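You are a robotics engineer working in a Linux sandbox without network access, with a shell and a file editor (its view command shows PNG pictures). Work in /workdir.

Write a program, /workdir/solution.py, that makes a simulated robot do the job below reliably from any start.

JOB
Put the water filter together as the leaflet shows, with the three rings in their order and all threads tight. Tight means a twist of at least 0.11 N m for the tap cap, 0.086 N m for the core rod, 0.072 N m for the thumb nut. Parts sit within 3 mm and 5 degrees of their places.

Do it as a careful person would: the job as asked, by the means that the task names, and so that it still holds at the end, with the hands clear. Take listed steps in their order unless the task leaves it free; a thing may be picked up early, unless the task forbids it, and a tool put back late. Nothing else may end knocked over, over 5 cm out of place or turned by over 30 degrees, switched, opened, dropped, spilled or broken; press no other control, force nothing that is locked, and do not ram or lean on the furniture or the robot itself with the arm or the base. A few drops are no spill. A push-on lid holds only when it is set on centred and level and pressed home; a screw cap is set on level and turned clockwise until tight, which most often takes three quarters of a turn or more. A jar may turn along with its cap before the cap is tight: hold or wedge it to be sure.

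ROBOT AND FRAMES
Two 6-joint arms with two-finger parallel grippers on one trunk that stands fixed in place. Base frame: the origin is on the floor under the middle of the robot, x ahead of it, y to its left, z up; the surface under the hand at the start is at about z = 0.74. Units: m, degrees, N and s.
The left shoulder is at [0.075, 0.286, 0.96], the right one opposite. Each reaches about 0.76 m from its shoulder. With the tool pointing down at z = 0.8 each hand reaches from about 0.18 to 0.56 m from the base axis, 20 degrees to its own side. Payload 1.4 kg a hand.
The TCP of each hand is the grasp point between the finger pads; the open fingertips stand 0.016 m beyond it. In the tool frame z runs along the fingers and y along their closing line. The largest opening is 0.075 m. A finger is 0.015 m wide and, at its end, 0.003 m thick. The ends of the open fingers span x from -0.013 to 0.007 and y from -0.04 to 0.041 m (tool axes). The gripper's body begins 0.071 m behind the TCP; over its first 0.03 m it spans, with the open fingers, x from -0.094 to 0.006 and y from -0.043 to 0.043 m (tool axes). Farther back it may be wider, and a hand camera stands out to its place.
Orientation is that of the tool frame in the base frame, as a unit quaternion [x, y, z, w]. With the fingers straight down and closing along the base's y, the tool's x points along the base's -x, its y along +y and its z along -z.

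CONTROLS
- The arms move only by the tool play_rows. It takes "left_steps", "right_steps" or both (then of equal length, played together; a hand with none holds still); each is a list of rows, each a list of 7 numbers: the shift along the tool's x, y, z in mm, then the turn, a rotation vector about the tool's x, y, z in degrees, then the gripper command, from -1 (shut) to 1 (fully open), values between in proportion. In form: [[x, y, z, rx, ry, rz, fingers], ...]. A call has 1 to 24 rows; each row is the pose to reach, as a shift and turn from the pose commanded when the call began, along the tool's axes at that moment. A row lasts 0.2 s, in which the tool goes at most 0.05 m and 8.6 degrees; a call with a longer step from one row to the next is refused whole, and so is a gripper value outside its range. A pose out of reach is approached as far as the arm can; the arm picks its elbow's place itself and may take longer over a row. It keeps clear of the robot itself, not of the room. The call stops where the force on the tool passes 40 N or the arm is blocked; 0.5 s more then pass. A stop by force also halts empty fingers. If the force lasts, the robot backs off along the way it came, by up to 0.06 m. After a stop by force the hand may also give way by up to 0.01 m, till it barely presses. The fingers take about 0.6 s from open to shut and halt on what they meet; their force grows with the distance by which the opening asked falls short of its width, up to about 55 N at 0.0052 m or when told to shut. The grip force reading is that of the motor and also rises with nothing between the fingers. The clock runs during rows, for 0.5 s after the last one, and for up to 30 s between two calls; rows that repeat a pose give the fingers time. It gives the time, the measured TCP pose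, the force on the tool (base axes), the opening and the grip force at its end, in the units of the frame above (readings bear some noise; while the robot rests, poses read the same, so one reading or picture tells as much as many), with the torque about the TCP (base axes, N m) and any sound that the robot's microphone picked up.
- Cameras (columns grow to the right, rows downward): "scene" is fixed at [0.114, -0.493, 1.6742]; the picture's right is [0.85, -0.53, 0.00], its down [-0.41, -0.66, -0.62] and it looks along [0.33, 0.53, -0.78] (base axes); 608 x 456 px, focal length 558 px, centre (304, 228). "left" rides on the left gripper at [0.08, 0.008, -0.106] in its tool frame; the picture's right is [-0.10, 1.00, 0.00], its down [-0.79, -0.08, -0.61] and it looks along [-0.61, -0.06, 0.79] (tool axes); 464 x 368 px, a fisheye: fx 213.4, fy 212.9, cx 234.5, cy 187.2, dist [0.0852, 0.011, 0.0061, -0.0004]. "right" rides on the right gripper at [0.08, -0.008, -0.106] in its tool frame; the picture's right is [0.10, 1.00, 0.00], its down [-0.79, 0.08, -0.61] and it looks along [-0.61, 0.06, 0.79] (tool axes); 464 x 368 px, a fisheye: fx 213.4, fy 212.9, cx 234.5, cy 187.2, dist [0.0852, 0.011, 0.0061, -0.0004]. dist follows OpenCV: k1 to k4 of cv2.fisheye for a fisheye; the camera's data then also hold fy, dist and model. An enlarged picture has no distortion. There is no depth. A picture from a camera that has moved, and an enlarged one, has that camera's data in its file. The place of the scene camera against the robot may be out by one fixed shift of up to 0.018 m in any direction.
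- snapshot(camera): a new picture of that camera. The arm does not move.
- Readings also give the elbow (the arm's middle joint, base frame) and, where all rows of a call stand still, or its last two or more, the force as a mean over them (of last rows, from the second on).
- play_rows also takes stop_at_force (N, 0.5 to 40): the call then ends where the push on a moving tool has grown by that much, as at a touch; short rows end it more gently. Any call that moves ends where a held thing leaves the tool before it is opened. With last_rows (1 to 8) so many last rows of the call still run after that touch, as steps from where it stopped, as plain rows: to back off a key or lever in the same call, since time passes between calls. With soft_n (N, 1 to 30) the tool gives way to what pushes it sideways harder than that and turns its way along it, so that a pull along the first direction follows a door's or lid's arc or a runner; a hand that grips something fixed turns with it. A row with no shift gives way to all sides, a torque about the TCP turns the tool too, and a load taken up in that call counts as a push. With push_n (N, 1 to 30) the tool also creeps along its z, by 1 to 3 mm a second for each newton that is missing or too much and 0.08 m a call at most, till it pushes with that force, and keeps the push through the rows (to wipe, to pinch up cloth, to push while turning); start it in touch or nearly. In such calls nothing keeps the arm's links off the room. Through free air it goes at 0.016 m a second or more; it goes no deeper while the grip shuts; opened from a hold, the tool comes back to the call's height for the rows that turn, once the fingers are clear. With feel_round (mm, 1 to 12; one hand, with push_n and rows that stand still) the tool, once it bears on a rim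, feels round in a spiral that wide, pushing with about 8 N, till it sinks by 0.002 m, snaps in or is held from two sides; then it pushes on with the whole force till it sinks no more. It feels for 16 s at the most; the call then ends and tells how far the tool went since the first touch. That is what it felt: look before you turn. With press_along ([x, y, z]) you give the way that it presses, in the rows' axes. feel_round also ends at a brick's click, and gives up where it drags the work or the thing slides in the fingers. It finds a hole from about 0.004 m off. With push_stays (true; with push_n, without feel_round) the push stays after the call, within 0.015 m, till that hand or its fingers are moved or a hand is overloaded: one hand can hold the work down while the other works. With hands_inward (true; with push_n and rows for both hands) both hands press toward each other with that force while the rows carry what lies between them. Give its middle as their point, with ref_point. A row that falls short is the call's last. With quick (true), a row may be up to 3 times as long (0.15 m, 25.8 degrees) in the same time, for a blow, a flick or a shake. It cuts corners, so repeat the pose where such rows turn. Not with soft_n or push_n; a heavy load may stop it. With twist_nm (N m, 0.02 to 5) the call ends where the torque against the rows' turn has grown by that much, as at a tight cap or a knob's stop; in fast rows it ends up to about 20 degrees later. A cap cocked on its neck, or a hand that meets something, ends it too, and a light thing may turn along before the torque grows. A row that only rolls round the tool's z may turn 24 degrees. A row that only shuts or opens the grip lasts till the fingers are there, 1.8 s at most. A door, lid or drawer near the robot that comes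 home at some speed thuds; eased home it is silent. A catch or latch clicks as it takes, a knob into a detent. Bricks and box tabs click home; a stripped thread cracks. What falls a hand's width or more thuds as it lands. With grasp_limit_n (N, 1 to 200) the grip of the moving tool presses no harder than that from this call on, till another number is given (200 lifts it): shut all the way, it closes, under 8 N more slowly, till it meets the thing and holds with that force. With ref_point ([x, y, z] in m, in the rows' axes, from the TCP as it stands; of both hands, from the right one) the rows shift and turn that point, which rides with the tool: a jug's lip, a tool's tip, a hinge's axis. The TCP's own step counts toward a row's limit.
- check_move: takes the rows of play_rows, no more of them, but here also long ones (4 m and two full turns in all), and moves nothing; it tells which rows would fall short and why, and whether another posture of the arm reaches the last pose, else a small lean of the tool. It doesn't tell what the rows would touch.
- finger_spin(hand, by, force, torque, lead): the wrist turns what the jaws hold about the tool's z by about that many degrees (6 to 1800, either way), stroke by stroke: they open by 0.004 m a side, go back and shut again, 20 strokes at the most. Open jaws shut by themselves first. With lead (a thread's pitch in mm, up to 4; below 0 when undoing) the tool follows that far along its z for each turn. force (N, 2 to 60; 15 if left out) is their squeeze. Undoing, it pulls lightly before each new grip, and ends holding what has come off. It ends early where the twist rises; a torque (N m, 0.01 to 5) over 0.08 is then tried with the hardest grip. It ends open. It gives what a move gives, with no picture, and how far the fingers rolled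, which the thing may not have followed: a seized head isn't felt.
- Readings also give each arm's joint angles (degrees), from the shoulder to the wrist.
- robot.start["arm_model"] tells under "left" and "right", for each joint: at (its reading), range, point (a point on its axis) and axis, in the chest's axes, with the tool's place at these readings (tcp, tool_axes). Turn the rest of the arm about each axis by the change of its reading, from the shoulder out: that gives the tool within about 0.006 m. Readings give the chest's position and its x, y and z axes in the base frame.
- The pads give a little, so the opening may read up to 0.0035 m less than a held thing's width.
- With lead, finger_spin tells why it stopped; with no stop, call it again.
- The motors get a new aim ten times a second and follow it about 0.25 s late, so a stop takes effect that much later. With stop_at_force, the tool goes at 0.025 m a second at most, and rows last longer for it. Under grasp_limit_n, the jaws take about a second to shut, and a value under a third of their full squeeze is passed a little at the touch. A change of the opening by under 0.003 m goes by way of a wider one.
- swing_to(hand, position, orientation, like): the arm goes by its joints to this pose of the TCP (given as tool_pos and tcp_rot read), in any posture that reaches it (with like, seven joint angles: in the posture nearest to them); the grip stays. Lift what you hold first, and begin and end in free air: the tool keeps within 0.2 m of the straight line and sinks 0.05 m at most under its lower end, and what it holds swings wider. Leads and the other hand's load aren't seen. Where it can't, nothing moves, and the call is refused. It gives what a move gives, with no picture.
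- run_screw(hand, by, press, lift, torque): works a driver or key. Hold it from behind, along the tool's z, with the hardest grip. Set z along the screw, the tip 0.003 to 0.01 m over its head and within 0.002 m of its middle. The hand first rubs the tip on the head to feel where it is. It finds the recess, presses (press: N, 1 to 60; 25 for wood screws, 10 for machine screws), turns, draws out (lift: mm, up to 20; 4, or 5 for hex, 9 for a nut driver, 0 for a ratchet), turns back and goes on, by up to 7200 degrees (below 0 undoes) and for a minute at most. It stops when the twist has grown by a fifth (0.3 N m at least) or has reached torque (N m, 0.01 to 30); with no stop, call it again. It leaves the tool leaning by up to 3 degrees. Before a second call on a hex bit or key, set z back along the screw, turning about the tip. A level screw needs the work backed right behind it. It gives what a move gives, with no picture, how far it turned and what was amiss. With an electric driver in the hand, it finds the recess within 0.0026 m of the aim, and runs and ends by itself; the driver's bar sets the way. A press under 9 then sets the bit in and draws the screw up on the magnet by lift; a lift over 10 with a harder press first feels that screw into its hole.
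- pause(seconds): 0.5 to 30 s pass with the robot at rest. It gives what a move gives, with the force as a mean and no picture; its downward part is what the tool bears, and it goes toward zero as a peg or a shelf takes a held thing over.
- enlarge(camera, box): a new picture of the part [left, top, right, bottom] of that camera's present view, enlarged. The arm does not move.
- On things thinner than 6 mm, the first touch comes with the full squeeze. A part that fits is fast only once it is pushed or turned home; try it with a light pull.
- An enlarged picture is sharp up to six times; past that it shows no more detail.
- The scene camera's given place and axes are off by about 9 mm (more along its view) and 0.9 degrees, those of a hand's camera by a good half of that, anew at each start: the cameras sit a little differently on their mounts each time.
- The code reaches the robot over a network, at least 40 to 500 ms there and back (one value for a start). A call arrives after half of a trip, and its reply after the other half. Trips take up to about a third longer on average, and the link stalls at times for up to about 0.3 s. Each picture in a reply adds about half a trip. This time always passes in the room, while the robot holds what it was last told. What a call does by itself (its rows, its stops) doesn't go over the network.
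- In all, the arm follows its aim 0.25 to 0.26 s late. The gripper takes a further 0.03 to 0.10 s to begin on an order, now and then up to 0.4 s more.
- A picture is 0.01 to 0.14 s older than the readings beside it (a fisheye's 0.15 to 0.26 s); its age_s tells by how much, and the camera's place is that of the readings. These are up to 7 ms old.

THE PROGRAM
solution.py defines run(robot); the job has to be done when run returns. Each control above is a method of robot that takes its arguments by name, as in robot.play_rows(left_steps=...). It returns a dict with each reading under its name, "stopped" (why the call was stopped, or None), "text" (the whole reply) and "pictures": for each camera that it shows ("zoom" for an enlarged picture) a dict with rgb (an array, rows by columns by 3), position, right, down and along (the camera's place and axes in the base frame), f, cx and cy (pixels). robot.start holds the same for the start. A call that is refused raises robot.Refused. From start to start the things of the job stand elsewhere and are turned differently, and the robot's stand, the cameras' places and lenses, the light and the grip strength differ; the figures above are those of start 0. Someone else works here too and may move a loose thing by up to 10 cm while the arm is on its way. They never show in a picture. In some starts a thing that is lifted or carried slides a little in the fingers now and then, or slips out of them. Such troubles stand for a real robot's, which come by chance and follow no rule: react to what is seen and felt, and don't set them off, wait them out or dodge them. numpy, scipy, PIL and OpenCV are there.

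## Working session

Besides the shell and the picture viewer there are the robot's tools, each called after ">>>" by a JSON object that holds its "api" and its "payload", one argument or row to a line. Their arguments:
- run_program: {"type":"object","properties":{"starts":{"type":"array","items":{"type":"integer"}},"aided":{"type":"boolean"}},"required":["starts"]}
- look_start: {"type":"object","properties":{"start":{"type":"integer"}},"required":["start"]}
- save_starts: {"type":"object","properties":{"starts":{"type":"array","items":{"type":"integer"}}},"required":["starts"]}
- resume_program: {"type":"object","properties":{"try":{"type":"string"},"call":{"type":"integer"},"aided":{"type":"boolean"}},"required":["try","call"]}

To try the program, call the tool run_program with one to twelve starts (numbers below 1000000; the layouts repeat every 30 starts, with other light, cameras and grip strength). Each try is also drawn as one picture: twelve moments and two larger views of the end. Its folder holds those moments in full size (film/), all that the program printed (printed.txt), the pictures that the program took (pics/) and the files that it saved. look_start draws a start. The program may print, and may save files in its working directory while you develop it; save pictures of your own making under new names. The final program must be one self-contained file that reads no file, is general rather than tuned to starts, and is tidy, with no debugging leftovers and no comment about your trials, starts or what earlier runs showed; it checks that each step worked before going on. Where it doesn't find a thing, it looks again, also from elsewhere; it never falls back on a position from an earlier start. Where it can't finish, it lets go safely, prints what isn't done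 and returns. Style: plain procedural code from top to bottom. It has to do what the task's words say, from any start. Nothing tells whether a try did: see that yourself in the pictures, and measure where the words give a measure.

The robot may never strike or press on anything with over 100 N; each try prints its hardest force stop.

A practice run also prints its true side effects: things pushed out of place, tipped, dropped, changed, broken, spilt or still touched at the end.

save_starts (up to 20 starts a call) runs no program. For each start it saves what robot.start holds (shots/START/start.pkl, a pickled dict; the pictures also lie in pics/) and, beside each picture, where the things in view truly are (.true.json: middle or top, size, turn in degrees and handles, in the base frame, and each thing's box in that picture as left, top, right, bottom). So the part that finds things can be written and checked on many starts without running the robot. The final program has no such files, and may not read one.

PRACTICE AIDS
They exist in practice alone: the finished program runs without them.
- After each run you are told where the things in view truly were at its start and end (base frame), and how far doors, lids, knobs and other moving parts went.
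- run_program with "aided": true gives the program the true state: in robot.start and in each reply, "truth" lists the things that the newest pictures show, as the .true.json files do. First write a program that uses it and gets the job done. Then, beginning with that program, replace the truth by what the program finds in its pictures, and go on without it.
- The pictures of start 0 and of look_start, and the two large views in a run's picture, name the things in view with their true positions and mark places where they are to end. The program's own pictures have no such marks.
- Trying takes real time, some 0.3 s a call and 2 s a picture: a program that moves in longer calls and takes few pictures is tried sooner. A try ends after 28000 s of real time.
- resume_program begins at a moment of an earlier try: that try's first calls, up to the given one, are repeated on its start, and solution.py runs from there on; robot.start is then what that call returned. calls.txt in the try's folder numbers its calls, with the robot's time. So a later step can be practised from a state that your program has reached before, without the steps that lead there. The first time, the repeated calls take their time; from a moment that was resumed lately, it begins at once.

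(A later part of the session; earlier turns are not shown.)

```bash
cd /workdir && cat prog/70_handle.py prog/85_run.py
```

```text
# ---------------------------------------------------------------- choosing grips

def grip(name, pitch, side=1):
    """The tool's pose on a part, in the part's frame. A wall may be taken on either side."""
    at = side * PART[name].get("wall", 0) * Y + PART[name]["tips"] * Z
    return shift(at) @ about(Y, 180 - pitch) @ shift(-TIP)


def height(name):
    return corners(model_of(name))[:, 2].max()


def hover(name):
    """How far the hand rises from a part to be clear above it."""
    return max(35, height(name) - PART[name]["tips"] + 15)


def merit(hand, poses, rise, gap, obstacles, margin=1):
    """How good each tool pose is, from there up by rise: 2 at best, below 0 where it is out of reach or collides."""
    q = joints_for(hand, np.array([shift(z * Z) @ poses for z in (0, rise / 2, rise)]))
    room = joint_room(q).min(0)
    clear = np.full(room.shape, -10.0)
    if (room > 2).any():
        clear[room > 2] = clearance(hand, q[:, room > 2], gap, obstacles, home(other_hand(hand))).min(0)
    wrist = (q[0, ..., 4] / 90) ** 2 + (q[0, ..., 5] / 120) ** 2
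    value = np.minimum(room / 15, 1) * 0.6 + np.minimum(clear / 8, 1) + 0.4 - 0.2 * wrist
    return np.where((room > 2) & (clear > margin), value, -10)


def blind(hand, poses, target, obstacles):
    """For each tool pose, whether something stands between its camera and the target."""
    line = np.linspace(place(poses @ arms[hand]["mount"]), target, 12)
    gaps = [gap_to_body(hand, line - place(arms[hand]["base"]))] + [gap_to(*thing, line, 0) for thing in obstacles]
    return np.min(gaps, (0, 1)) < 8


def shunned(poses, step):
    """For each tool pose, how much it is like those with which this step has failed."""
    return sum(0.6 * (poses[..., :3, 1] @ across) ** 4 for failed, across in job["misses"] if failed == step)


def from_rim(T, poses, gap):
    """For each tool pose, how far the fingertips keep from the trays' rims, on the side where the part stands."""
    tips = np.array([place(poses @ shift(TIP + [x, y, 0])) for x in (-8, 8) for y in (-gap / 2 - 2, gap / 2 + 2)])
    return ((ground(tips) + 2) * np.sign(ground(place(T)[None]))).min(0)


def from_tank(poses, gap):
    """For each tool pose, how far the hand keeps from the tank."""
    balls = hand_balls(gap)
    centres = place(poses[..., None, :, :] @ shift(balls[:, :3]))
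    return gap_to(model_of("tank"), things["tank"]["pose"], centres, balls[:, 3]).min(-1)


def tops_rim(name, T):
    """Whether the part stands on a tray and is tall enough to be taken above the rim."""
    return ground(place(T)[None])[0] < 0 and height(name) > RIM + 6


def pick_merit(hand, name, T, grips, gap):
    """The merit of each grip, from each side, on a part that stands there.

    The camera should see the part, the fingers should keep off the trays' rims, and the hand well off the tank."""
    poses = T @ about(Z, YAWS) @ grips[:, None]
    value = merit(hand, poses, hover(name), gap, others(name) + [(model_of(name), T)] * (name == "tank"))
    if name != "tank" and stands(T):
        value -= np.clip(14 - from_tank(shift(hover(name) * Z) @ poses, gap), 0, 10) / 12
    if PART[name]["tips"] < RIM and stands(T):
        value -= np.clip(12 - from_rim(T, poses, gap), 0, 6 if tops_rim(name, T) else 20) / 8
    value -= 0.8 * blind(hand, shift(hover(name) * Z) @ poses, apply(T, height(name) / 2 * Z), others(name))
    reach = np.linalg.norm((place(T) - place(arms[hand]["base"]))[:2])
    return value - shunned(poses, "take " + name) - max(reach - 450, 0) / 1000


def swing_room(hand, name, grips):
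    """For each grip and side, how far the hand can turn round the part on its thread: clockwise and back."""
    poses = shift(apply(things["tank"]["pose"], seat_of(name) + 3 * Z)) @ about(Z, YAWS) @ grips[:, None]
    free = merit(hand, poses, 4, PART[name]["width"] + 12, others(name), margin=6.5) > 0
    return np.array([np.cumprod([np.roll(free, way * k, 1) for k in range(1, 19)], 0).sum(0) for way in (1, -1)]) * 10


def fit_merit(hand, name, grips):
    """The merit of each grip, from each side, for putting the part in its place on the tank.

    A thread needs room to turn, and the camera must not look at the tap through the tank."""
    part, tank = PART[name], things["tank"]["pose"]
    poses = shift(apply(tank, seat_of(name))) @ about(Z, YAWS) @ grips[:, None]
    rise = max(part["meets"][0] + 14 - part["seat"], hover(name))
    value = merit(hand, shift(6 * Z) @ poses, rise - 6, part["width"] + 12, others(name))
    if name in ON_TAP:
        value -= 2 * blind(hand, poses, apply(tank, seat_of(name)), [(PIECES["tank"][:1], tank)])
    if name in THREAD:
        value -= np.interp(swing_room(hand, name, grips).min(0), [0, 50, 90], [2.2, 0.5, 0])
    return value


def choose_grip(name, goal_merit):
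    """The merit, hand, opening and grip that are best both for taking the part and for where it is to go."""
    best = (-np.inf,)
    for hand in HANDS:
        for side in (-1, 1) if "wall" in PART[name] else (1,):
            grips = grip(name, PITCHES, side)
            ahead = goal_merit(hand, name, grips).max(1) - ((PITCHES - 21) / 35) ** 2
            for spare in (11, 19):
                gap = PART[name]["width"] + spare
                T = shift(place(things[name]["pose"]))
                value = pick_merit(hand, name, T, grips, gap) + ahead[:, None] + spare / 50
                i, k = np.unravel_index(value.argmax(), value.shape)
                if value[i, k] > best[0]:
                    best = value[i, k], hand, gap, about(Z, YAWS[k]) @ grips[i]
                    note = (PITCHES[i], YAWS[k], side, ahead[i])  #DEV
    log("  grip", name, *best[:3], "pitch, yaw, side, ahead", *note)  #DEV
    return best


# ---------------------------------------------------------------- taking and setting down

def sight(hand, name):
    """Look closely at a loose part; its pose, or None if it is not where it was."""
    thing, model, covers = things[name], model_of(name), others(name)
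    view = look(hand, around(name, thing["pose"], 16))
    T = search(view, model, thing["pose"], 12, (-6, 0, 6), covers)
    T, score, cov = fit([view], model, T, (4, 1, 3), covers=covers)
    share = 1 if name == "tank" else colour_share(view, name, T, covers)[0]
    log("  sight", name, place(T) - place(thing["pose"]), turn_to_upright(T), score, share)  #DEV
    keep("sight " + name, [view], T=T)  #DEV
    if score < 0.35 or score * share ** 0.5 < 0.25 or np.linalg.norm(place(T) - place(thing["pose"])) > 18:
        thing.update(state="lost", mark=None)
        return None
    if thing.get("has fallen"):
        T = right_way_round([view], name, T)
    if np.linalg.norm(place(T) - place(thing["pose"])) > 8:
        thing["mark"] = None
    thing.update(state="loose", pose=at_rest(T))
    if stands(T):
        note_sighting(view, name, T, cov)
        calibrate()
    return camera_at(hand, view["q"]) @ inverse(view["pose"]) @ T


def shut(hand, name, T, held):
    """Close the fingers, with this grip, on the part that stands at T."""
    play(hand, [arms[hand]["aim"]], 0, grasp_limit_n=PART[name].get("force", 24))
    log("  shut", name, arms[hand]["gap"], job["reply"][hand + "_gripper_force"], truly(name))  #DEV
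    load = inverse(tool_at(hand)) @ at_rest(T)
    load[1, 3] = inverse(held)[1, 3]
    arms[hand]["load"] = (name, load)
    things[name].update(state="held", mark=None)
    if not holds(hand, name):
        raise RuntimeError("the fingers missed the " + name)


def rise(hand, mm):
    T = tool_at(hand)
    slide(hand, between(T, shift(mm * Z) @ T, 14))


def take(name, hand, gap, held):
    """Take hold of a part with this grip."""
    before, step = things[name]["pose"], "take " + name
    rest(other_hand(hand))
    job["misses"].append((step, held[:3, 1]))
    travel(hand, shift(place(before) + hover(name) * Z) @ held, gap)
    T = sight(hand, name)
    if T is None and stands(before) and sum(failed == step for failed, _ in job["misses"]) == 1:
        assign(standing([look(hand)], name), 0.4)
    if T is None or fallen(inverse(before) @ T):
        raise RuntimeError("the " + name + " is not where it was")
    goal = shift(place(T)) @ swung(before, at_rest(T)) @ held
    creep(hand, shift((height(name) - PART[name]["tips"] + 6) * Z) @ goal, 3.0, 3)
    if stands(T) and tops_rim(name, T) and from_rim(T, goal, gap) < 8:
        goal = shift(max(RIM - PART[name]["tips"], 0) * Z) @ goal
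    creep(hand, goal, 1.5, 3)
    if tool_at(hand)[2, 3] > goal[2, 3] + 3.5:
        rise(hand, hover(name))
        raise RuntimeError("the fingers do not get down beside the " + name)
    shut(hand, name, T, held)
    job["misses"].pop()


def unload(hand):
    """Note the held part as standing where it is; the opening that frees it."""
    name = arms[hand]["load"][0]
    things[name].update(pose=at_rest(held_pose(hand)), state="loose")
    arms[hand].update(load=None, droop=0)
    return PART[name]["width"] + 12


def let_go(hand):
    """Ease the arm, open the fingers and lift them clear."""
    name = arms[hand]["load"][0]
    play(hand, [arms[hand]["q"]] * 3, [0, 0, unload(hand)], quick=True)
    rise(hand, hover(name))


def lift_clear(hand):
    """Lift the held part straight up off the table, or off the tank."""
    name, at = arms[hand]["load"][0], place(held_pose(hand))
    on_tank = np.linalg.norm((at - apply(things["tank"]["pose"], seat_of(name)))[:2]) < 20
    short = TABLE + (PART[name]["meets"][0] + 14 if on_tank else 28) - at[2]
    if short > 2:
        rise(hand, short)


def held_pose(hand):
    return tool_at(hand) @ arms[hand]["load"][1]


def carry_tank(site):
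    """Lift the tank a little by its column and set it down at the site."""
    T, best = things["tank"]["pose"], (0,)
    spin = heading(site[:3, 0]) - heading(T[:3, 0])
    for hand in HANDS:
        grips = grip("tank", PITCHES)
        here = pick_merit(hand, "tank", shift(place(T)), grips, 34)
        there = pick_merit(hand, "tank", shift(place(site)) @ about(Z, spin), grips, 34)
        i, k = np.unravel_index((here + there).argmax(), here.shape)
        if here[i, k] + there[i, k] > best[0]:
            best = here[i, k] + there[i, k], hand, 34, about(Z, YAWS[k]) @ grips[i]
            log("  tank grip", *best[:3], PITCHES[i], YAWS[k])  #DEV
    if best[0] <= 0:
        raise RuntimeError("the tank is out of reach")
    hand = best[1]
    take("tank", *best[1:])
    start, end, up = tool_at(hand), site @ inverse(arms[hand]["load"][1]), shift(12 * Z)
    slide(hand, between(start, up @ start, 3.1), press=-TANK_WEIGHT * np.linspace(0.25, 1, 4))
    log("  lifted", place(tool_at(hand)) - place(start), truly("tank"))  #DEV
    slide(hand, between(up @ start, up @ end, 14, 6), press=-TANK_WEIGHT)
    log("  over", place(tool_at(hand)) - place(end), truly("tank"))  #DEV
    slide(hand, between(up @ end, end, 1.6), press=TANK_WEIGHT * np.linspace(-1, 0.2, 8))
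    log("  down", place(tool_at(hand)) - place(end), truly("tank"))  #DEV
    let_go(hand)
    things["tank"]["pose"] = on_table(things["tank"]["pose"])
    stand_back(hand)
    see_tank([look(hand)])


def free_spot(name, hand, keep_out, ahead=280):
    """The handiest place on bare table, at least so far ahead, for this hand to set a part down."""
    grid = table_grid(10)
    room = ground(grid) + 15
    for model, T in others(name) + keep_out:
        for piece, at in model:
            tall = max(z for _, z in SECTION[piece])
            room = np.minimum(room, np.linalg.norm((grid - apply(T, at))[..., :2], axis=2) - radius(piece) - tall / 3)
    reach = np.linalg.norm((grid - place(arms[hand]["base"]))[..., :2], axis=2)
    cost = (np.linalg.norm(grid - place(things[name]["pose"]), axis=2) / 4 + np.maximum(np.abs(reach - 370) - 70, 0)
            + 3 * np.maximum(ahead - grid[..., 0], 0) + np.interp(room - radius(name), [-100, 35, 90], [3000, 50, 0]))
    return shift([*grid.reshape(-1, 3)[cost.argmin(), :2], TABLE])


def put_down(hand, name, goal):
    """Lower the held part onto the table with this tool pose, let go, and see that it stays there."""
    travel(hand, shift(22 * Z) @ goal)
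    creep(hand, shift(10 * Z) @ goal, 3, 1)
    slide(hand, between(shift(10 * Z) @ goal, shift(-3 * Z) @ goal, 4))
    let_go(hand)
    if sight(hand, name) is None:
        raise RuntimeError("the " + name + " has not stayed where it was put down")


def set_down(hand, name, spot):
    """Stand the held part on the table; if the hand cannot hold it upright there, lay it down as it is."""
    gap, T = PART[name]["width"] + 14, held_pose(hand)
    helds = np.array([upright_hold(hand, spot), grounded(name, T) @ inverse(T) @ tool_at(hand)])
    value = pick_merit(hand, name, spot, helds, gap) - [[0], [5]]
    i, k = np.unravel_index(value.argmax(), value.shape)
    lift_clear(hand)
    put_down(hand, name, spot @ about(Z, YAWS[k]) @ helds[i])


def grounded(name, T):
    """The part's pose, shifted so that it rests on the origin."""
    points = apply(T, corners(model_of(name)))
    return shift(-np.r_[points.mean(0)[:2], points[:, 2].min()]) @ T


def empty(hand):
    """Stand what the hand holds on the table, or leave it on its thread."""
    if arms[hand]["load"]:
        name = arms[hand]["load"][0]
        if name == "tank":
            rise(hand, TABLE - held_pose(hand)[2, 3])
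        if name == "tank" or job["turned"] or not holds(hand, name):
            let_go(hand)
        else:
            set_down(hand, name, free_spot(name, hand, []))


def park(name, keep_out):
    """Move a part to a free place that is easy to reach."""
    places = {hand: free_spot(name, hand, keep_out) for hand in HANDS}
    gap = PART[name]["width"] + 14
    favour = {"left": 0, "right": 1.5 if name in ON_TAP else 0.3}
    value, hand, *how = choose_grip(name, lambda h, _, grips: pick_merit(h, name, places[h], grips, gap) + favour[h])
    if value < 0:
        raise RuntimeError("the " + name + " is out of reach")
    log("  park", name, hand, place(places[hand]))  #DEV
    take(name, hand, *how)
    set_down(hand, name, places[hand])


def choose_turn(name, gap):
    """The merit, hand, grip and last tool pose that bring a fallen part nearest to upright.

    A stout part drops the last few degrees by itself. One that has to lie is laid with its top toward the arm."""
    T, best, tilts = things[name]["pose"], (0,), np.array([0, 90] if name in SLIM else [0, 18, 90, 105])
    across = about(Y, np.arange(0, 360, 3)) @ shift(min(radius(name) - 5, 6) * Z - TIP)
    level = min(height(name) - 7, 50) if lean(T) < 135 else 7
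    grips, sides = shift(level * Z) @ across, about(Z, YAWS)
    for hand in HANDS:
        spot = free_spot(name, hand, [], 410)
        here = pick_merit(hand, name, T, grips, gap) - 60 / radius(name) * np.abs((T @ sides)[:, 2, 1])
        able = np.flatnonzero(here.max(1) > 0)
        top = 4 * Z + unit((place(arms[hand]["base"]) - place(spot)) * [1, 1, 0])
        for tilt in {*tilts, *-tilts} if len(able) else ():
            end = grounded(name, about(Y, tilt))
            there = pick_merit(hand, name, spot, end @ grips[able], gap) + (sides @ end)[:, :3, 2] @ top
            value = here[able].max(1) + there.max(1)
            i, j = value.argmax(), able[value.argmax()]
            if value[i] > best[0]:
                held = shift(-place(T)) @ T @ sides[here[j].argmax()] @ grips[j]
                best = value[i], hand, held, spot @ sides[there[i].argmax()] @ end @ grips[j]
                note = (tilt, pitch_of(held), pitch_of(best[3]), here[j].max(), there[i].max(), place(spot))  #DEV
    log("  turn", name, round(lean(T)), heading(T[:3, 2]), *best[:2], "tilt, pitches, merits", *note) if best[0] else 0  #DEV
    return best


def stand_up(name):
    """Stand a fallen part up; where a neighbour leaves the fingers no room, move that aside."""
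    for hand in HANDS:
        empty(hand)
    things[name]["has fallen"] = True
    gap, middle = PART[name]["width"] + 11, apply(things[name]["pose"], waist(name)[None])
    value, *how = choose_turn(name, gap)
    near = {gap_to(model_of(other), thing["pose"], middle, radius(name))[0]: other for other, thing in things.items()
            if other not in (name, "tank") and thing["state"] == "loose" and stands(thing["pose"])}
    if value > 0:
        hand, held, goal = how
        take(name, hand, gap, held)
        rise(hand, hover(name))
        put_down(hand, name, goal)
    elif min(near, default=40) < 40:
        park(near[min(near)], [])
    if fallen(things[name]["pose"]):
        raise RuntimeError("the " + name + " has fallen over")


def tank_way(site):
    """The room that the tank needs on its way to the site."""
    return [(model_of("tank"), T) for T in between(things["tank"]["pose"], site, 15, 8)]


def in_the_way(site):
    """The loose parts that have to make room before the tank can go to the site."""
    found = []
    for name, thing in things.items():
        spare = [np.linalg.norm((place(thing["pose"]) - apply(T, at))[:2]) - radius(piece) - radius(name)
                 for model, T in tank_way(site) for piece, at in model]
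        if name != "tank" and (min(spare) < 18 or spare[-1] < 35):
            found.append(name)
    return found


def choose_site():
    """Where the tank is best worked on: on bare table near both arms, with its tap to the right."""
    grid = table_grid(10)
    left, right = (np.linalg.norm((grid - place(arms[hand]["base"]))[..., :2], axis=2) for hand in HANDS)
    cost = (np.interp(np.maximum(left, right), [420, 540, 1000], [0, 120, 3000]) + 2 * np.maximum(385 - grid[..., 0], 0)
            + 5 * np.maximum(370 - right, 0) + 3 * np.maximum(100 - ground(grid), 0)
            + 20 * np.maximum(85 - ground(grid), 0)).ravel()
    sites = []
    for k in np.argsort(cost)[:30]:
        at = np.r_[grid.reshape(-1, 3)[k, :2], TABLE]
        site = shift(at) @ about(Z, -100)
        sites.append((cost[k] + 25 * len(in_the_way(site)), site))
    return min(sites, key=lambda pair: pair[0])[1]


def hemmed_in(site):
    """The loose parts that would be hard to take and fit with the tank at the site."""
    start, things["tank"]["pose"] = things["tank"]["pose"], site
    found = []
    for name in list(PART)[1:]:
        near = np.linalg.norm(place(things[name]["pose"]) - place(site)) < 200
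        if (near or name in ON_TAP) and choose_grip(name, fit_merit)[0] < 3:
            found.append(name)
        job["fitted"].append(name)
    things["tank"]["pose"], job["fitted"] = start, []
    return found


def place_tank():
    """Bring the tank to where both hands can reach its top."""
    for hand in HANDS:
        empty(hand)
    site = choose_site()
    log("site", place(site), in_the_way(site))  #DEV
    for name in dict.fromkeys(in_the_way(site) + hemmed_in(site)):
        park(name, tank_way(site))
    if len(between(things["tank"]["pose"], site, 20, 8)) > 1:
        carry_tank(site)


# ---------------------------------------------------------------- the job

def find_again(name):
    """Look for a lost part with both hands, the nearer one first: in its place, and all over the table."""
    last, views = place(things[name]["pose"]), []
    hands = sorted(HANDS, key=lambda hand: np.linalg.norm(place(arms[hand]["base"]) - last))
    for hand, least in zip(hands, (0.4, 0.25)):
        rest(other_hand(hand))
        if name == "tank" and "deck" in job["fitted"]:
            stand_back(hand)
            tank_in([look(hand)])
        elif last[2] > TABLE + 40 and not arms[hand]["load"]:
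            stand_back(hand)
            sits(hand, name)
        if things[name]["state"] == "lost":
            views += look_round(hand)
            keep("stray " + name, views)  #DEV
            find_stray(views, name, least)
        if things[name]["state"] != "lost":
            return
    raise RuntimeError("the " + name + " is nowhere in sight")


def recover():
    """After a mishap, free the hands that have lost their load, find what is lost and stand up what has fallen."""
    for hand in HANDS:
        if arms[hand]["load"] and not holds(hand, arms[hand]["load"][0]):
            name = arms[hand]["load"][0]
            let_go(hand)
            things[name]["state"] = "lost"
            sight(hand, name)
        elif arms[hand]["load"] and things["tank"]["state"] == "lost":
            if job["turned"]:
                let_go(hand)
            else:
                lift_clear(hand)
    for name in list(things):
        if things[name]["state"] == "lost":
            find_again(name)
        if things[name]["state"] == "loose" and fallen(things[name]["pose"]):
            stand_up(name)


def persist(step, *what):
    """Do a step, and try it again where something goes wrong, every third time with a new grip."""
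    for tries in range(1, 10):
        try:
            recover()
            for hand in HANDS if tries in (4, 7) else ():
                empty(hand)
            return step(*what)
        except (RuntimeError, job["robot"].Refused) as trouble:
            log("TROUBLE", trouble)  #DEV
            keep("trouble")  #DEV
            if tries == 9:
                raise


def withdraw(hand):
    """Leave this hand empty and clear of the work."""
    for _ in range(3):
        try:
            empty(hand)
            return rest(hand)
        except (RuntimeError, job["robot"].Refused) as trouble:
            reason = str(trouble)
    print("The " + hand + " hand is not at rest because " + reason + ".")


def run(robot):
    set_up(robot)
    try:
        persist(survey)
        keep("mapped")  #DEV
        persist(place_tank)
        keep("carried")  #DEV
        for name in list(PART)[1:]:
            persist(put_on, name)
            log("DONE", name, truly(name))  #DEV
    except (RuntimeError, robot.Refused) as trouble:
        print("Stopped because " + str(trouble) + ". Not fitted:", ", ".join(list(PART)[1 + len(job["fitted"]):]))
    for hand in HANDS:
        withdraw(hand)
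```

```bash
cd /workdir && cat prog/80_fit.py
```

```text
# ---------------------------------------------------------------- fitting

def fit_tank(views, T, covers):
    """Fit the tank roughly in the first picture, a whole one, then in all; its pose and how well it fits."""
    T = fit(views[:1], model_of("tank"), T, (8, 0.05, 0.7), (3, 2), covers)[0]
    return fit(views, model_of("tank"), T, (5, 0.5, 0.7), (3, 2, 1.2, 0.8), covers)[:2]


def fit_tap(views, T, covers):
    """The tank's pose, turned a little if its tap shows clearly better there, and how well the tap shows."""
    best = T, tap_score(views, T, covers)
    for spin in (2, -2, 5, -5, 9, -9, 13, -13, 17, -17):
        if best[1] > 0.5:
            break
        turned = fit_tank(views, T @ about(Z, spin), covers)[0]
        score = tap_score(views, turned, covers)
        if score > max(best[1] + 0.1, 0.36):
            best = turned, score
    log("  see tap", heading(T[:3, 0]), heading(best[0][:3, 0]), best[1]) if spin != 2 else 0  #DEV
    return best


def tank_in(views, covers=()):
    """The tank's pose as these pictures of one hand show it, or None."""
    covers, found, best = [*covers, *others("tank")], None, 0.28
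    for reach in (16, 35, 110):
        T = search_table(views[0], model_of("tank"), things["tank"]["pose"], reach, covers)
        T, score = fit_tank(views, T, covers)
        log("  see tank", place(T) - place(things["tank"]["pose"]), turn_to_upright(T), heading(T[:3, 0]), score)  #DEV
        if score > best + 0.02 and lean(T) < 4 and abs(T[2, 3] - TABLE) < 12:
            found, best = T, score
        if best > 0.52:
            break
    if found is not None and "cap" not in job["fitted"]:
        found, score = fit_tap(views, found, covers)
        if score < 0.28 and not job["fitted"]:
            return None
    if found is not None:
        things["tank"].update(pose=on_table(found), state="loose", mark=None)
    return found


def see_tank(views, covers=()):
    T = tank_in(views, covers)
    if T is None:
        keep("lost tank", views)  #DEV
        things["tank"]["state"] = "lost"
        raise RuntimeError("the tank is not where it was")
    return T


def off_centre(hand, name, T):
    """How far a part at this pose lies from midway between the fingers, along their closing line."""
    y = apply(inverse(tool_at(hand)) @ T, PART[name]["tips"] * Z)[1]
    return (y - np.sign(y) * PART[name].get("wall", 0)) * tool_at(hand)[:3, 1]


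def see_in_hand(view, hand, name):
    """The held part's pose as the picture shows it, and how well; it may have slid or swung in the fingers."""
    model, known, tips = model_of(name), held_pose(hand), tool_at(hand) @ shift(TIP)
    swings = tips @ about(Y, np.array([0, -6, 6, -13, 13, -22, 22])) @ inverse(tips)
    found = [fit([view], model, known, (2, 2, 0.01), (3, 2, 1.2, 0.8))]
    for slid in (0, -12, 12, -24):
        for T in swings @ shift(-off_centre(hand, name, known)) @ known @ shift(slid * Z):
            T = search(view, model, T, 10, (-6, 0, 6), sideways=10 if "wall" in PART[name] else 2)
            found.append(fit([view], model, T, (3, 3, 0.01)))
        if max(score for _, score, _ in found) > 0.5:
            break
    odd = [lean(inverse(known) @ T) + np.linalg.norm(place(T) - place(known))
           + 5 * np.linalg.norm(off_centre(hand, name, T)) for T, _, _ in found]
    return found[np.argmax([score for _, score, _ in found] - np.array(odd) / 200)][:2]


def line_up(hand, name):
    """Look at the held part and at its place together; the tank's pose as this hand sees it."""
    close = around(name, held_pose(hand), 8)
    views = [look(hand), look(hand, np.vstack([close, close - 25 * Z]))]
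    T, score = see_in_hand(views[1], hand, name)
    log("  line up", name, "in hand", place(T) - place(held_pose(hand)), turn_to_upright(T), score)  #DEV
    if score < 0.3:
        keep("unseen " + name, views)  #DEV
        raise RuntimeError("the " + name + " is not seen in the fingers")
    arms[hand]["load"] = (name, inverse(tool_at(hand)) @ T)
    tank = see_tank(views, [(model_of(name), T)])
    log("  seen", off_seat(hand, name, tank), truly(name))  #DEV
    keep("line " + name, views, T=T, tank=tank)  #DEV
    return tank


def upright_hold(hand, tank):
    """The tool's pose, turned no more than it takes, that stands the held part at the origin parallel to the tank."""
    T = held_pose(hand)
    return swung(T, tank) @ shift(-place(T)) @ tool_at(hand)


def off_seat(hand, name, tank):
    """The held part's offset from the axis of its place, and its height on the tank."""
    return place(inverse(tank) @ held_pose(hand)) - seat_of(name) * [1, 1, 0]


def over_seat(hand, name, tank, level):
    """The tool pose that holds the part on the axis of its place, at this height on the tank."""
    return shift(apply(tank, seat_of(name) * [1, 1, 0] + level * Z)) @ upright_hold(hand, tank)


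def lower(hand, name, tank, level, mm):
    """Lower the held part along that axis; whether it got down to this height."""
    start, end = (over_seat(hand, name, tank, z) for z in (off_seat(hand, name, tank)[2], level))
    slide(hand, between(start, end, mm))
    log("  lower", level, off_seat(hand, name, tank), truly(name))  #DEV
    return off_seat(hand, name, tank)[2] < level + 3.5


def skid(hand):
    """How far the soft arm lets the held part skid sideways for each mm by which something holds it up."""
    arm = arms[hand]
    at = place(tool_at(hand, arm["links"] + np.eye(7, 6)) @ arm["load"][1])
    per_degree = at[:6] - at[6]
    give = per_degree[:, 2] / STIFFNESS @ per_degree
    return give / give[2] - Z


def enter(hand, name, mouth, bottom):
    """Line the held part up with the narrow place at this height and lead it in.

    Where it catches, try anew, each time a little farther aside."""
    for _ in range(8):
        tank = line_up(hand, name)
        tries = things[name]["tries"] = things[name].get("tries", -1) + 1
        aside = about(Z, yaw_of(hand) + 137.5 * tries)[:3, 0] * 0.9 * max(tries % 12 - 1, 0) ** 0.5
        aim = shift(aside - skid(hand)) @ tank
        creep(hand, over_seat(hand, name, aim, mouth + 3), 1.0, 4)
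        log("  above", "(0, 0)" * (tries < 2) or tries, off_seat(hand, name, tank), truly(name), "skid", *skid(hand)[:2])  #DEV
        if lower(hand, name, aim, max(mouth - 7, bottom - 0.5), 2.5):
            return tank
        keep("stuck " + name, [look(hand, around(name, held_pose(hand), 15))])  #DEV
        slide(hand, between(tool_at(hand), over_seat(hand, name, tank, mouth + 5), 3))
    raise RuntimeError("the " + name + " does not go into its place")


def circling(T, width):
    """Poses that circle out from this one by so many mm, and back."""
    return shift(about(Z, np.arange(16) * 60)[:, :3, 0] * width * np.sin(np.linspace(0.3, np.pi, 16))[:, None]) @ T


def bring(hand, name):
    """Carry the held part to above its place; the tank's pose as the hand sees it there."""
    tank = things["tank"]["pose"]
    held = upright_hold(hand, tank)
    lift_clear(hand)
    value = fit_merit(hand, name, held[None])[0]
    if value.max() < -2:
        set_down(hand, name, free_spot(name, hand, []))
        raise RuntimeError("the " + name + " has slid in the fingers")
    above = shift(apply(tank, seat_of(name) * [1, 1, 0] + (PART[name]["meets"][0] + 16) * Z)) @ about(Z, YAWS) @ held
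    goal = above[np.argmax(value - shunned(above, "bring " + name))]
    job["misses"].append(("bring " + name, goal[:3, 1]))
    travel(hand, goal)
    tank = line_up(hand, name)
    job["misses"].pop()
    return tank


def insert(hand, name):
    """Carry the held part to the tank and lower it into its place, or onto its thread."""
    meets, bottom, tank = PART[name]["meets"], PART[name]["seat"] + thread_left(name), bring(hand, name)
    creep(hand, over_seat(hand, name, tank, meets[0] + 5), 2, 2)
    if len(meets) > 1 and not lower(hand, name, tank, meets[1] + 7, 6):
        raise RuntimeError("the " + name + " catches on the way to its place")
    tank = enter(hand, name, meets[-1], bottom)
    for shake in (0, 2, 4):
        if shake:
            slide(hand, circling(over_seat(hand, name, tank, off_seat(hand, name, tank)[2] + 1), shake))
        if off_seat(hand, name, tank)[2] < bottom + 2 or lower(hand, name, tank, bottom, 6):
            slide(hand, [over_seat(hand, name, tank, bottom - 0.5)] * 2, press=2.5)
            log("  pressed", off_seat(hand, name, tank), truly(name))  #DEV
            return
    keep("stuck " + name, [look(hand), look(hand, around(name, held_pose(hand), 20))])  #DEV
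    if name in THREAD or off_seat(hand, name, tank)[2] > min(bottom + 6, meets[-1] - 3):
        raise RuntimeError("the " + name + " does not go all the way down")


def thread_left(name):
    """How far the part still has to sink on its thread."""
    _, pitch, length = THREAD.get(name, (0, 0, 0))
    return np.clip(length - job["turned"], 0, length) * pitch / 360


def on_thread(name, tank):
    return shift(apply(tank, seat_of(name) + thread_left(name) * Z))


def see_on_tank(hand, name):
    """Pictures of the part in its place, and the tank's pose as they show it."""
    T = on_thread(name, things["tank"]["pose"])
    views = [look(hand), look(hand, around(name, T, 20))]
    return views, see_tank(views, [(model_of(name), T)])


def yaw_of(hand):
    return heading(tool_at(hand)[:3, 1]) - 90


def room_to_turn(hand, name, way, given=0):
    """For each pitch, how far the hand can go on round the part, clockwise (1) or back (-1), the first degrees given."""
    side = round((yaw_of(hand) - way * given - YAWS[0]) / 10)
    room = swing_room(hand, name, grip(name, PITCHES))[int(way < 0), :, side % len(YAWS)]
    return np.minimum(room + way * (yaw_of(hand) - YAWS[0] - 10 * side), 180)


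def room_ahead(hand, name, way, given=0):
    return room_to_turn(hand, name, way, given)[np.abs(PITCHES - pitch_of(tool_at(hand))).argmin()]


def regrip(hand, name, way):
    """Open the fingers, swing back round the part as far as there is room, and take hold of it anew."""
    arm, change = arms[hand], np.abs(PITCHES - pitch_of(tool_at(hand)))
    rooms = room_to_turn(hand, name, -way, 20)
    best = np.where(change < 12, rooms + room_to_turn(hand, name, way) - 2 * change, -np.inf).argmax()
    back = yaw_of(hand) + way * np.linspace(0, rooms[best], int(rooms[best] / 18) + 2)
    held = about(Z, back) @ grip(name, PITCHES[best])
    aims = [arm["q"]] * 3 + list(aims_for(hand, shift(place(held_pose(hand))) @ held))
    follow(hand, aims, [0] + [unload(hand)] * (len(aims) - 1))
    renew_aim(hand)
    T = on_thread(name, see_on_tank(hand, name)[1])
    if np.linalg.norm(place(T) - place(things[name]["pose"])) > 18:
        rise(hand, hover(name))
        raise RuntimeError("the " + name + " is no longer between the fingers")
    creep(hand, T @ held[-1], 1.5, 2)
    shut(hand, name, T, held[-1])


def stroke(hand, name, angle, press, **options):
    """Turn the held part clockwise, pressing down, and lead it back to where it first stood; False at a stop."""
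    steps = np.linspace(0, angle, int(abs(angle) / 13) + 3)[1:]
    centre, end = place(held_pose(hand)), yaw_of(hand) - angle
    back = np.clip(job["axis"] - centre[:2], -7, 7) * max(abs(angle), 60) / 140
    path = centre + np.outer(steps / angle, [*back, -angle * THREAD[name][1] / 360])
    aims = aims_for(hand, shift(path) @ about(Z, -steps) @ shift(-centre) @ tool_at(hand), press)
    ran = play(hand, aims, quick=True, **options)
    job["turned"] += angle - (yaw_of(hand) - end + 180) % 360 + 180
    log("  stroke", job["turned"], ran, job["reply"][hand + "_ft_torque"][2], job["axis"] - centre[:2], place(held_pose(hand)) - path[-1], round(pitch_of(tool_at(hand))), "ax", np.cross(place(tool_at(hand)) - place(held_pose(hand)), job["reply"][hand + "_wrist_force"])[2] / 1000, truly(name))  #DEV
    if not holds(hand, name):
        raise RuntimeError("the fingers have lost the " + name)
    return ran


def wind(hand, name, angle, press, **options):
    """Turn the held part by so many degrees clockwise, stroke by stroke; a stop ends it early."""
    way, goal = np.sign(angle), job["turned"] + angle
    for _ in range(int(abs(angle) / 20) + 1):
        size = way * (goal - job["turned"])
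        if size < 5:
            return
        room = room_ahead(hand, name, way)
        if room < min(size, 15):
            regrip(hand, name, way)
            room = room_ahead(hand, name, way, 20)
        if not stroke(hand, name, way * min(size, room), press, **options):
            return


def stays_on(hand, name):
    """Whether the thread holds the held part against a light pull."""
    start = tool_at(hand)
    slide(hand, between(start, shift(8 * Z) @ start, 3))
    lifted = off_seat(hand, name, line_up(hand, name))[2] - PART[name]["seat"] - thread_left(name)
    log("  pull", lifted, place(tool_at(hand)) - place(start), truly(name))  #DEV
    if lifted > 3.5:
        job["turned"] = 0
        return False
    slide(hand, between(tool_at(hand), start, 2))
    return True


def start_thread(hand, name):
    """Settle the held part level on its thread, give it its first turn, and see that the thread has caught it."""
    down = over_seat(hand, name, line_up(hand, name), PART[name]["seat"] + thread_left(name) - 0.5)
    slide(hand, [*between(tool_at(hand), down, 2, 2), *circling(down, 3)], press=2.5)
    log("  settled", off_seat(hand, name, things["tank"]["pose"]), truly(name))  #DEV
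    job["axis"] = place(held_pose(hand))[:2]
    stroke(hand, name, max(room_ahead(hand, name, 1), 10), 2.5)
    if not stays_on(hand, name):
        raise RuntimeError("the thread has not caught the " + name)


def bite(hand, name):
    """Turn the held part a little; the twist that this met, as a multiple of a tight one.

    Pressing down keeps the tank from turning, but pressing on the tap would tip it. So a cap that drags the tank
    along counts as twice as tight as it has to be."""
    before = things["tank"]["pose"]
    wind(hand, name, 8, 2 if name == "cap" else 8)
    twist = job["reply"][hand + "_ft_torque"][2] - IDLE_TWIST
    if name == "cap" and turn_of(before @ inverse(see_on_tank(hand, name)[1]))[2] > 4:
        return 2
    return twist / THREAD[name][0]


def screw(hand, name):
    """Turn the held part clockwise, at last in short bites, until several of them in a row find it tight."""
    length, firm = THREAD[name][2], []
    log("  wind", name)  #DEV
    if job["turned"] == 0:
        start_thread(hand, name)
    while len(firm) < 2 or len(firm) < 5 and firm[-1] < 1.7:
        if job["turned"] > length + 450:
            raise RuntimeError("the " + name + " does not get tight")
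        if job["turned"] < length - 40 and not firm:
            wind(hand, name, length - 30 - job["turned"], 2, twist_nm=0.15)
        tightness = bite(hand, name)
        firm = firm + [tightness] if tightness > 1 else []
    if job["turned"] < length - 90:
        unscrew(hand, name)
        raise RuntimeError("the " + name + " was cocked on its thread")


def unscrew(hand, name):
    """Turn the held part back until a light pull lifts it off its thread."""
    for beyond in (30, 120, 240):
        wind(hand, name, -beyond - job["turned"], -1, twist_nm=0.4)
        if not stays_on(hand, name):
            return
    raise RuntimeError("the " + name + " does not come off its thread")


def sits(hand, name):
    """Whether the hand's pictures show the part in its place; if it has hung up above that, note where."""
    views, tank = see_on_tank(hand, name)
    covers, seat, best = [(model_of("tank"), tank)], tank @ shift(seat_of(name)), (0, None)
    for up in range(0, PART[name]["meets"][0] - PART[name]["seat"] + 6, 5):
        T, score, _ = fit(views, model_of(name), seat @ shift(up * Z), (2, 3, 0.01), covers=covers)
        share = colour_share(views[0], name, T, covers)[0]
        if score > best[0] and score * share ** 0.5 > 0.25:
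            best = score, T
        log("  sits", name, place(inverse(seat) @ T), turn_to_upright(T), score, share, truly(name)) if up == 0 or best[0] == score else 0  #DEV
        if best[0] > 0.45:
            break
    keep("done " + name, views, tank=tank, T=T)  #DEV
    score, T = best
    if score < 0.3:
        things[name]["state"] = "lost"
        return False
    things[name].update(pose=shift(place(T)), state="loose")
    return np.abs(place(inverse(seat) @ T)).max() < 3.5 and lean(inverse(seat) @ T) < 4


def stand_back(hand):
    """Go to where the camera sees the whole tank."""
    at = place(things["tank"]["pose"]) + max(height("tank") + 70, 280) * Z
    out = (at - place(arms[hand]["base"])) * [1, 1, 0]
    T = shift(at - 110 * unit(out)) @ about(Z, heading(out)) @ about(Y, 154)
    travel(hand, T, None if arms[hand]["load"] else WIDE_OPEN)


def pick_up(name):
    """Take a part so that it can be fitted; from an awkward place it is moved to a better one first."""
    fresh = stands(things[name]["pose"])
    if fresh:
        job["turned"] = 0
    elif job["turned"]:
        things[name]["pose"] = on_thread(name, things["tank"]["pose"])
    value, *how = choose_grip(name, fit_merit)
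    if fresh and value < 2.5:
        park(name, [])
        value, *how = choose_grip(name, fit_merit)
    if value < 0:
        raise RuntimeError("no hand can fit the " + name)
    take(name, *how)


def put_on(name):
    """Take a part, fit it and see that it sits."""
    if things[name]["state"] != "held":
        pick_up(name)
    hand = next(hand for hand in HANDS if arms[hand]["load"])
    if job["turned"] == 0:
        insert(hand, name)
    if name in THREAD:
        screw(hand, name)
    let_go(hand)
    if name == "lid" or name not in THREAD and not sits(hand, name):
        stand_back(hand)
        if not sits(hand, name):
            raise RuntimeError("the " + name + " does not sit in its place")
    job["fitted"].append(name)
    job["turned"] = 0
    del things[name]
```

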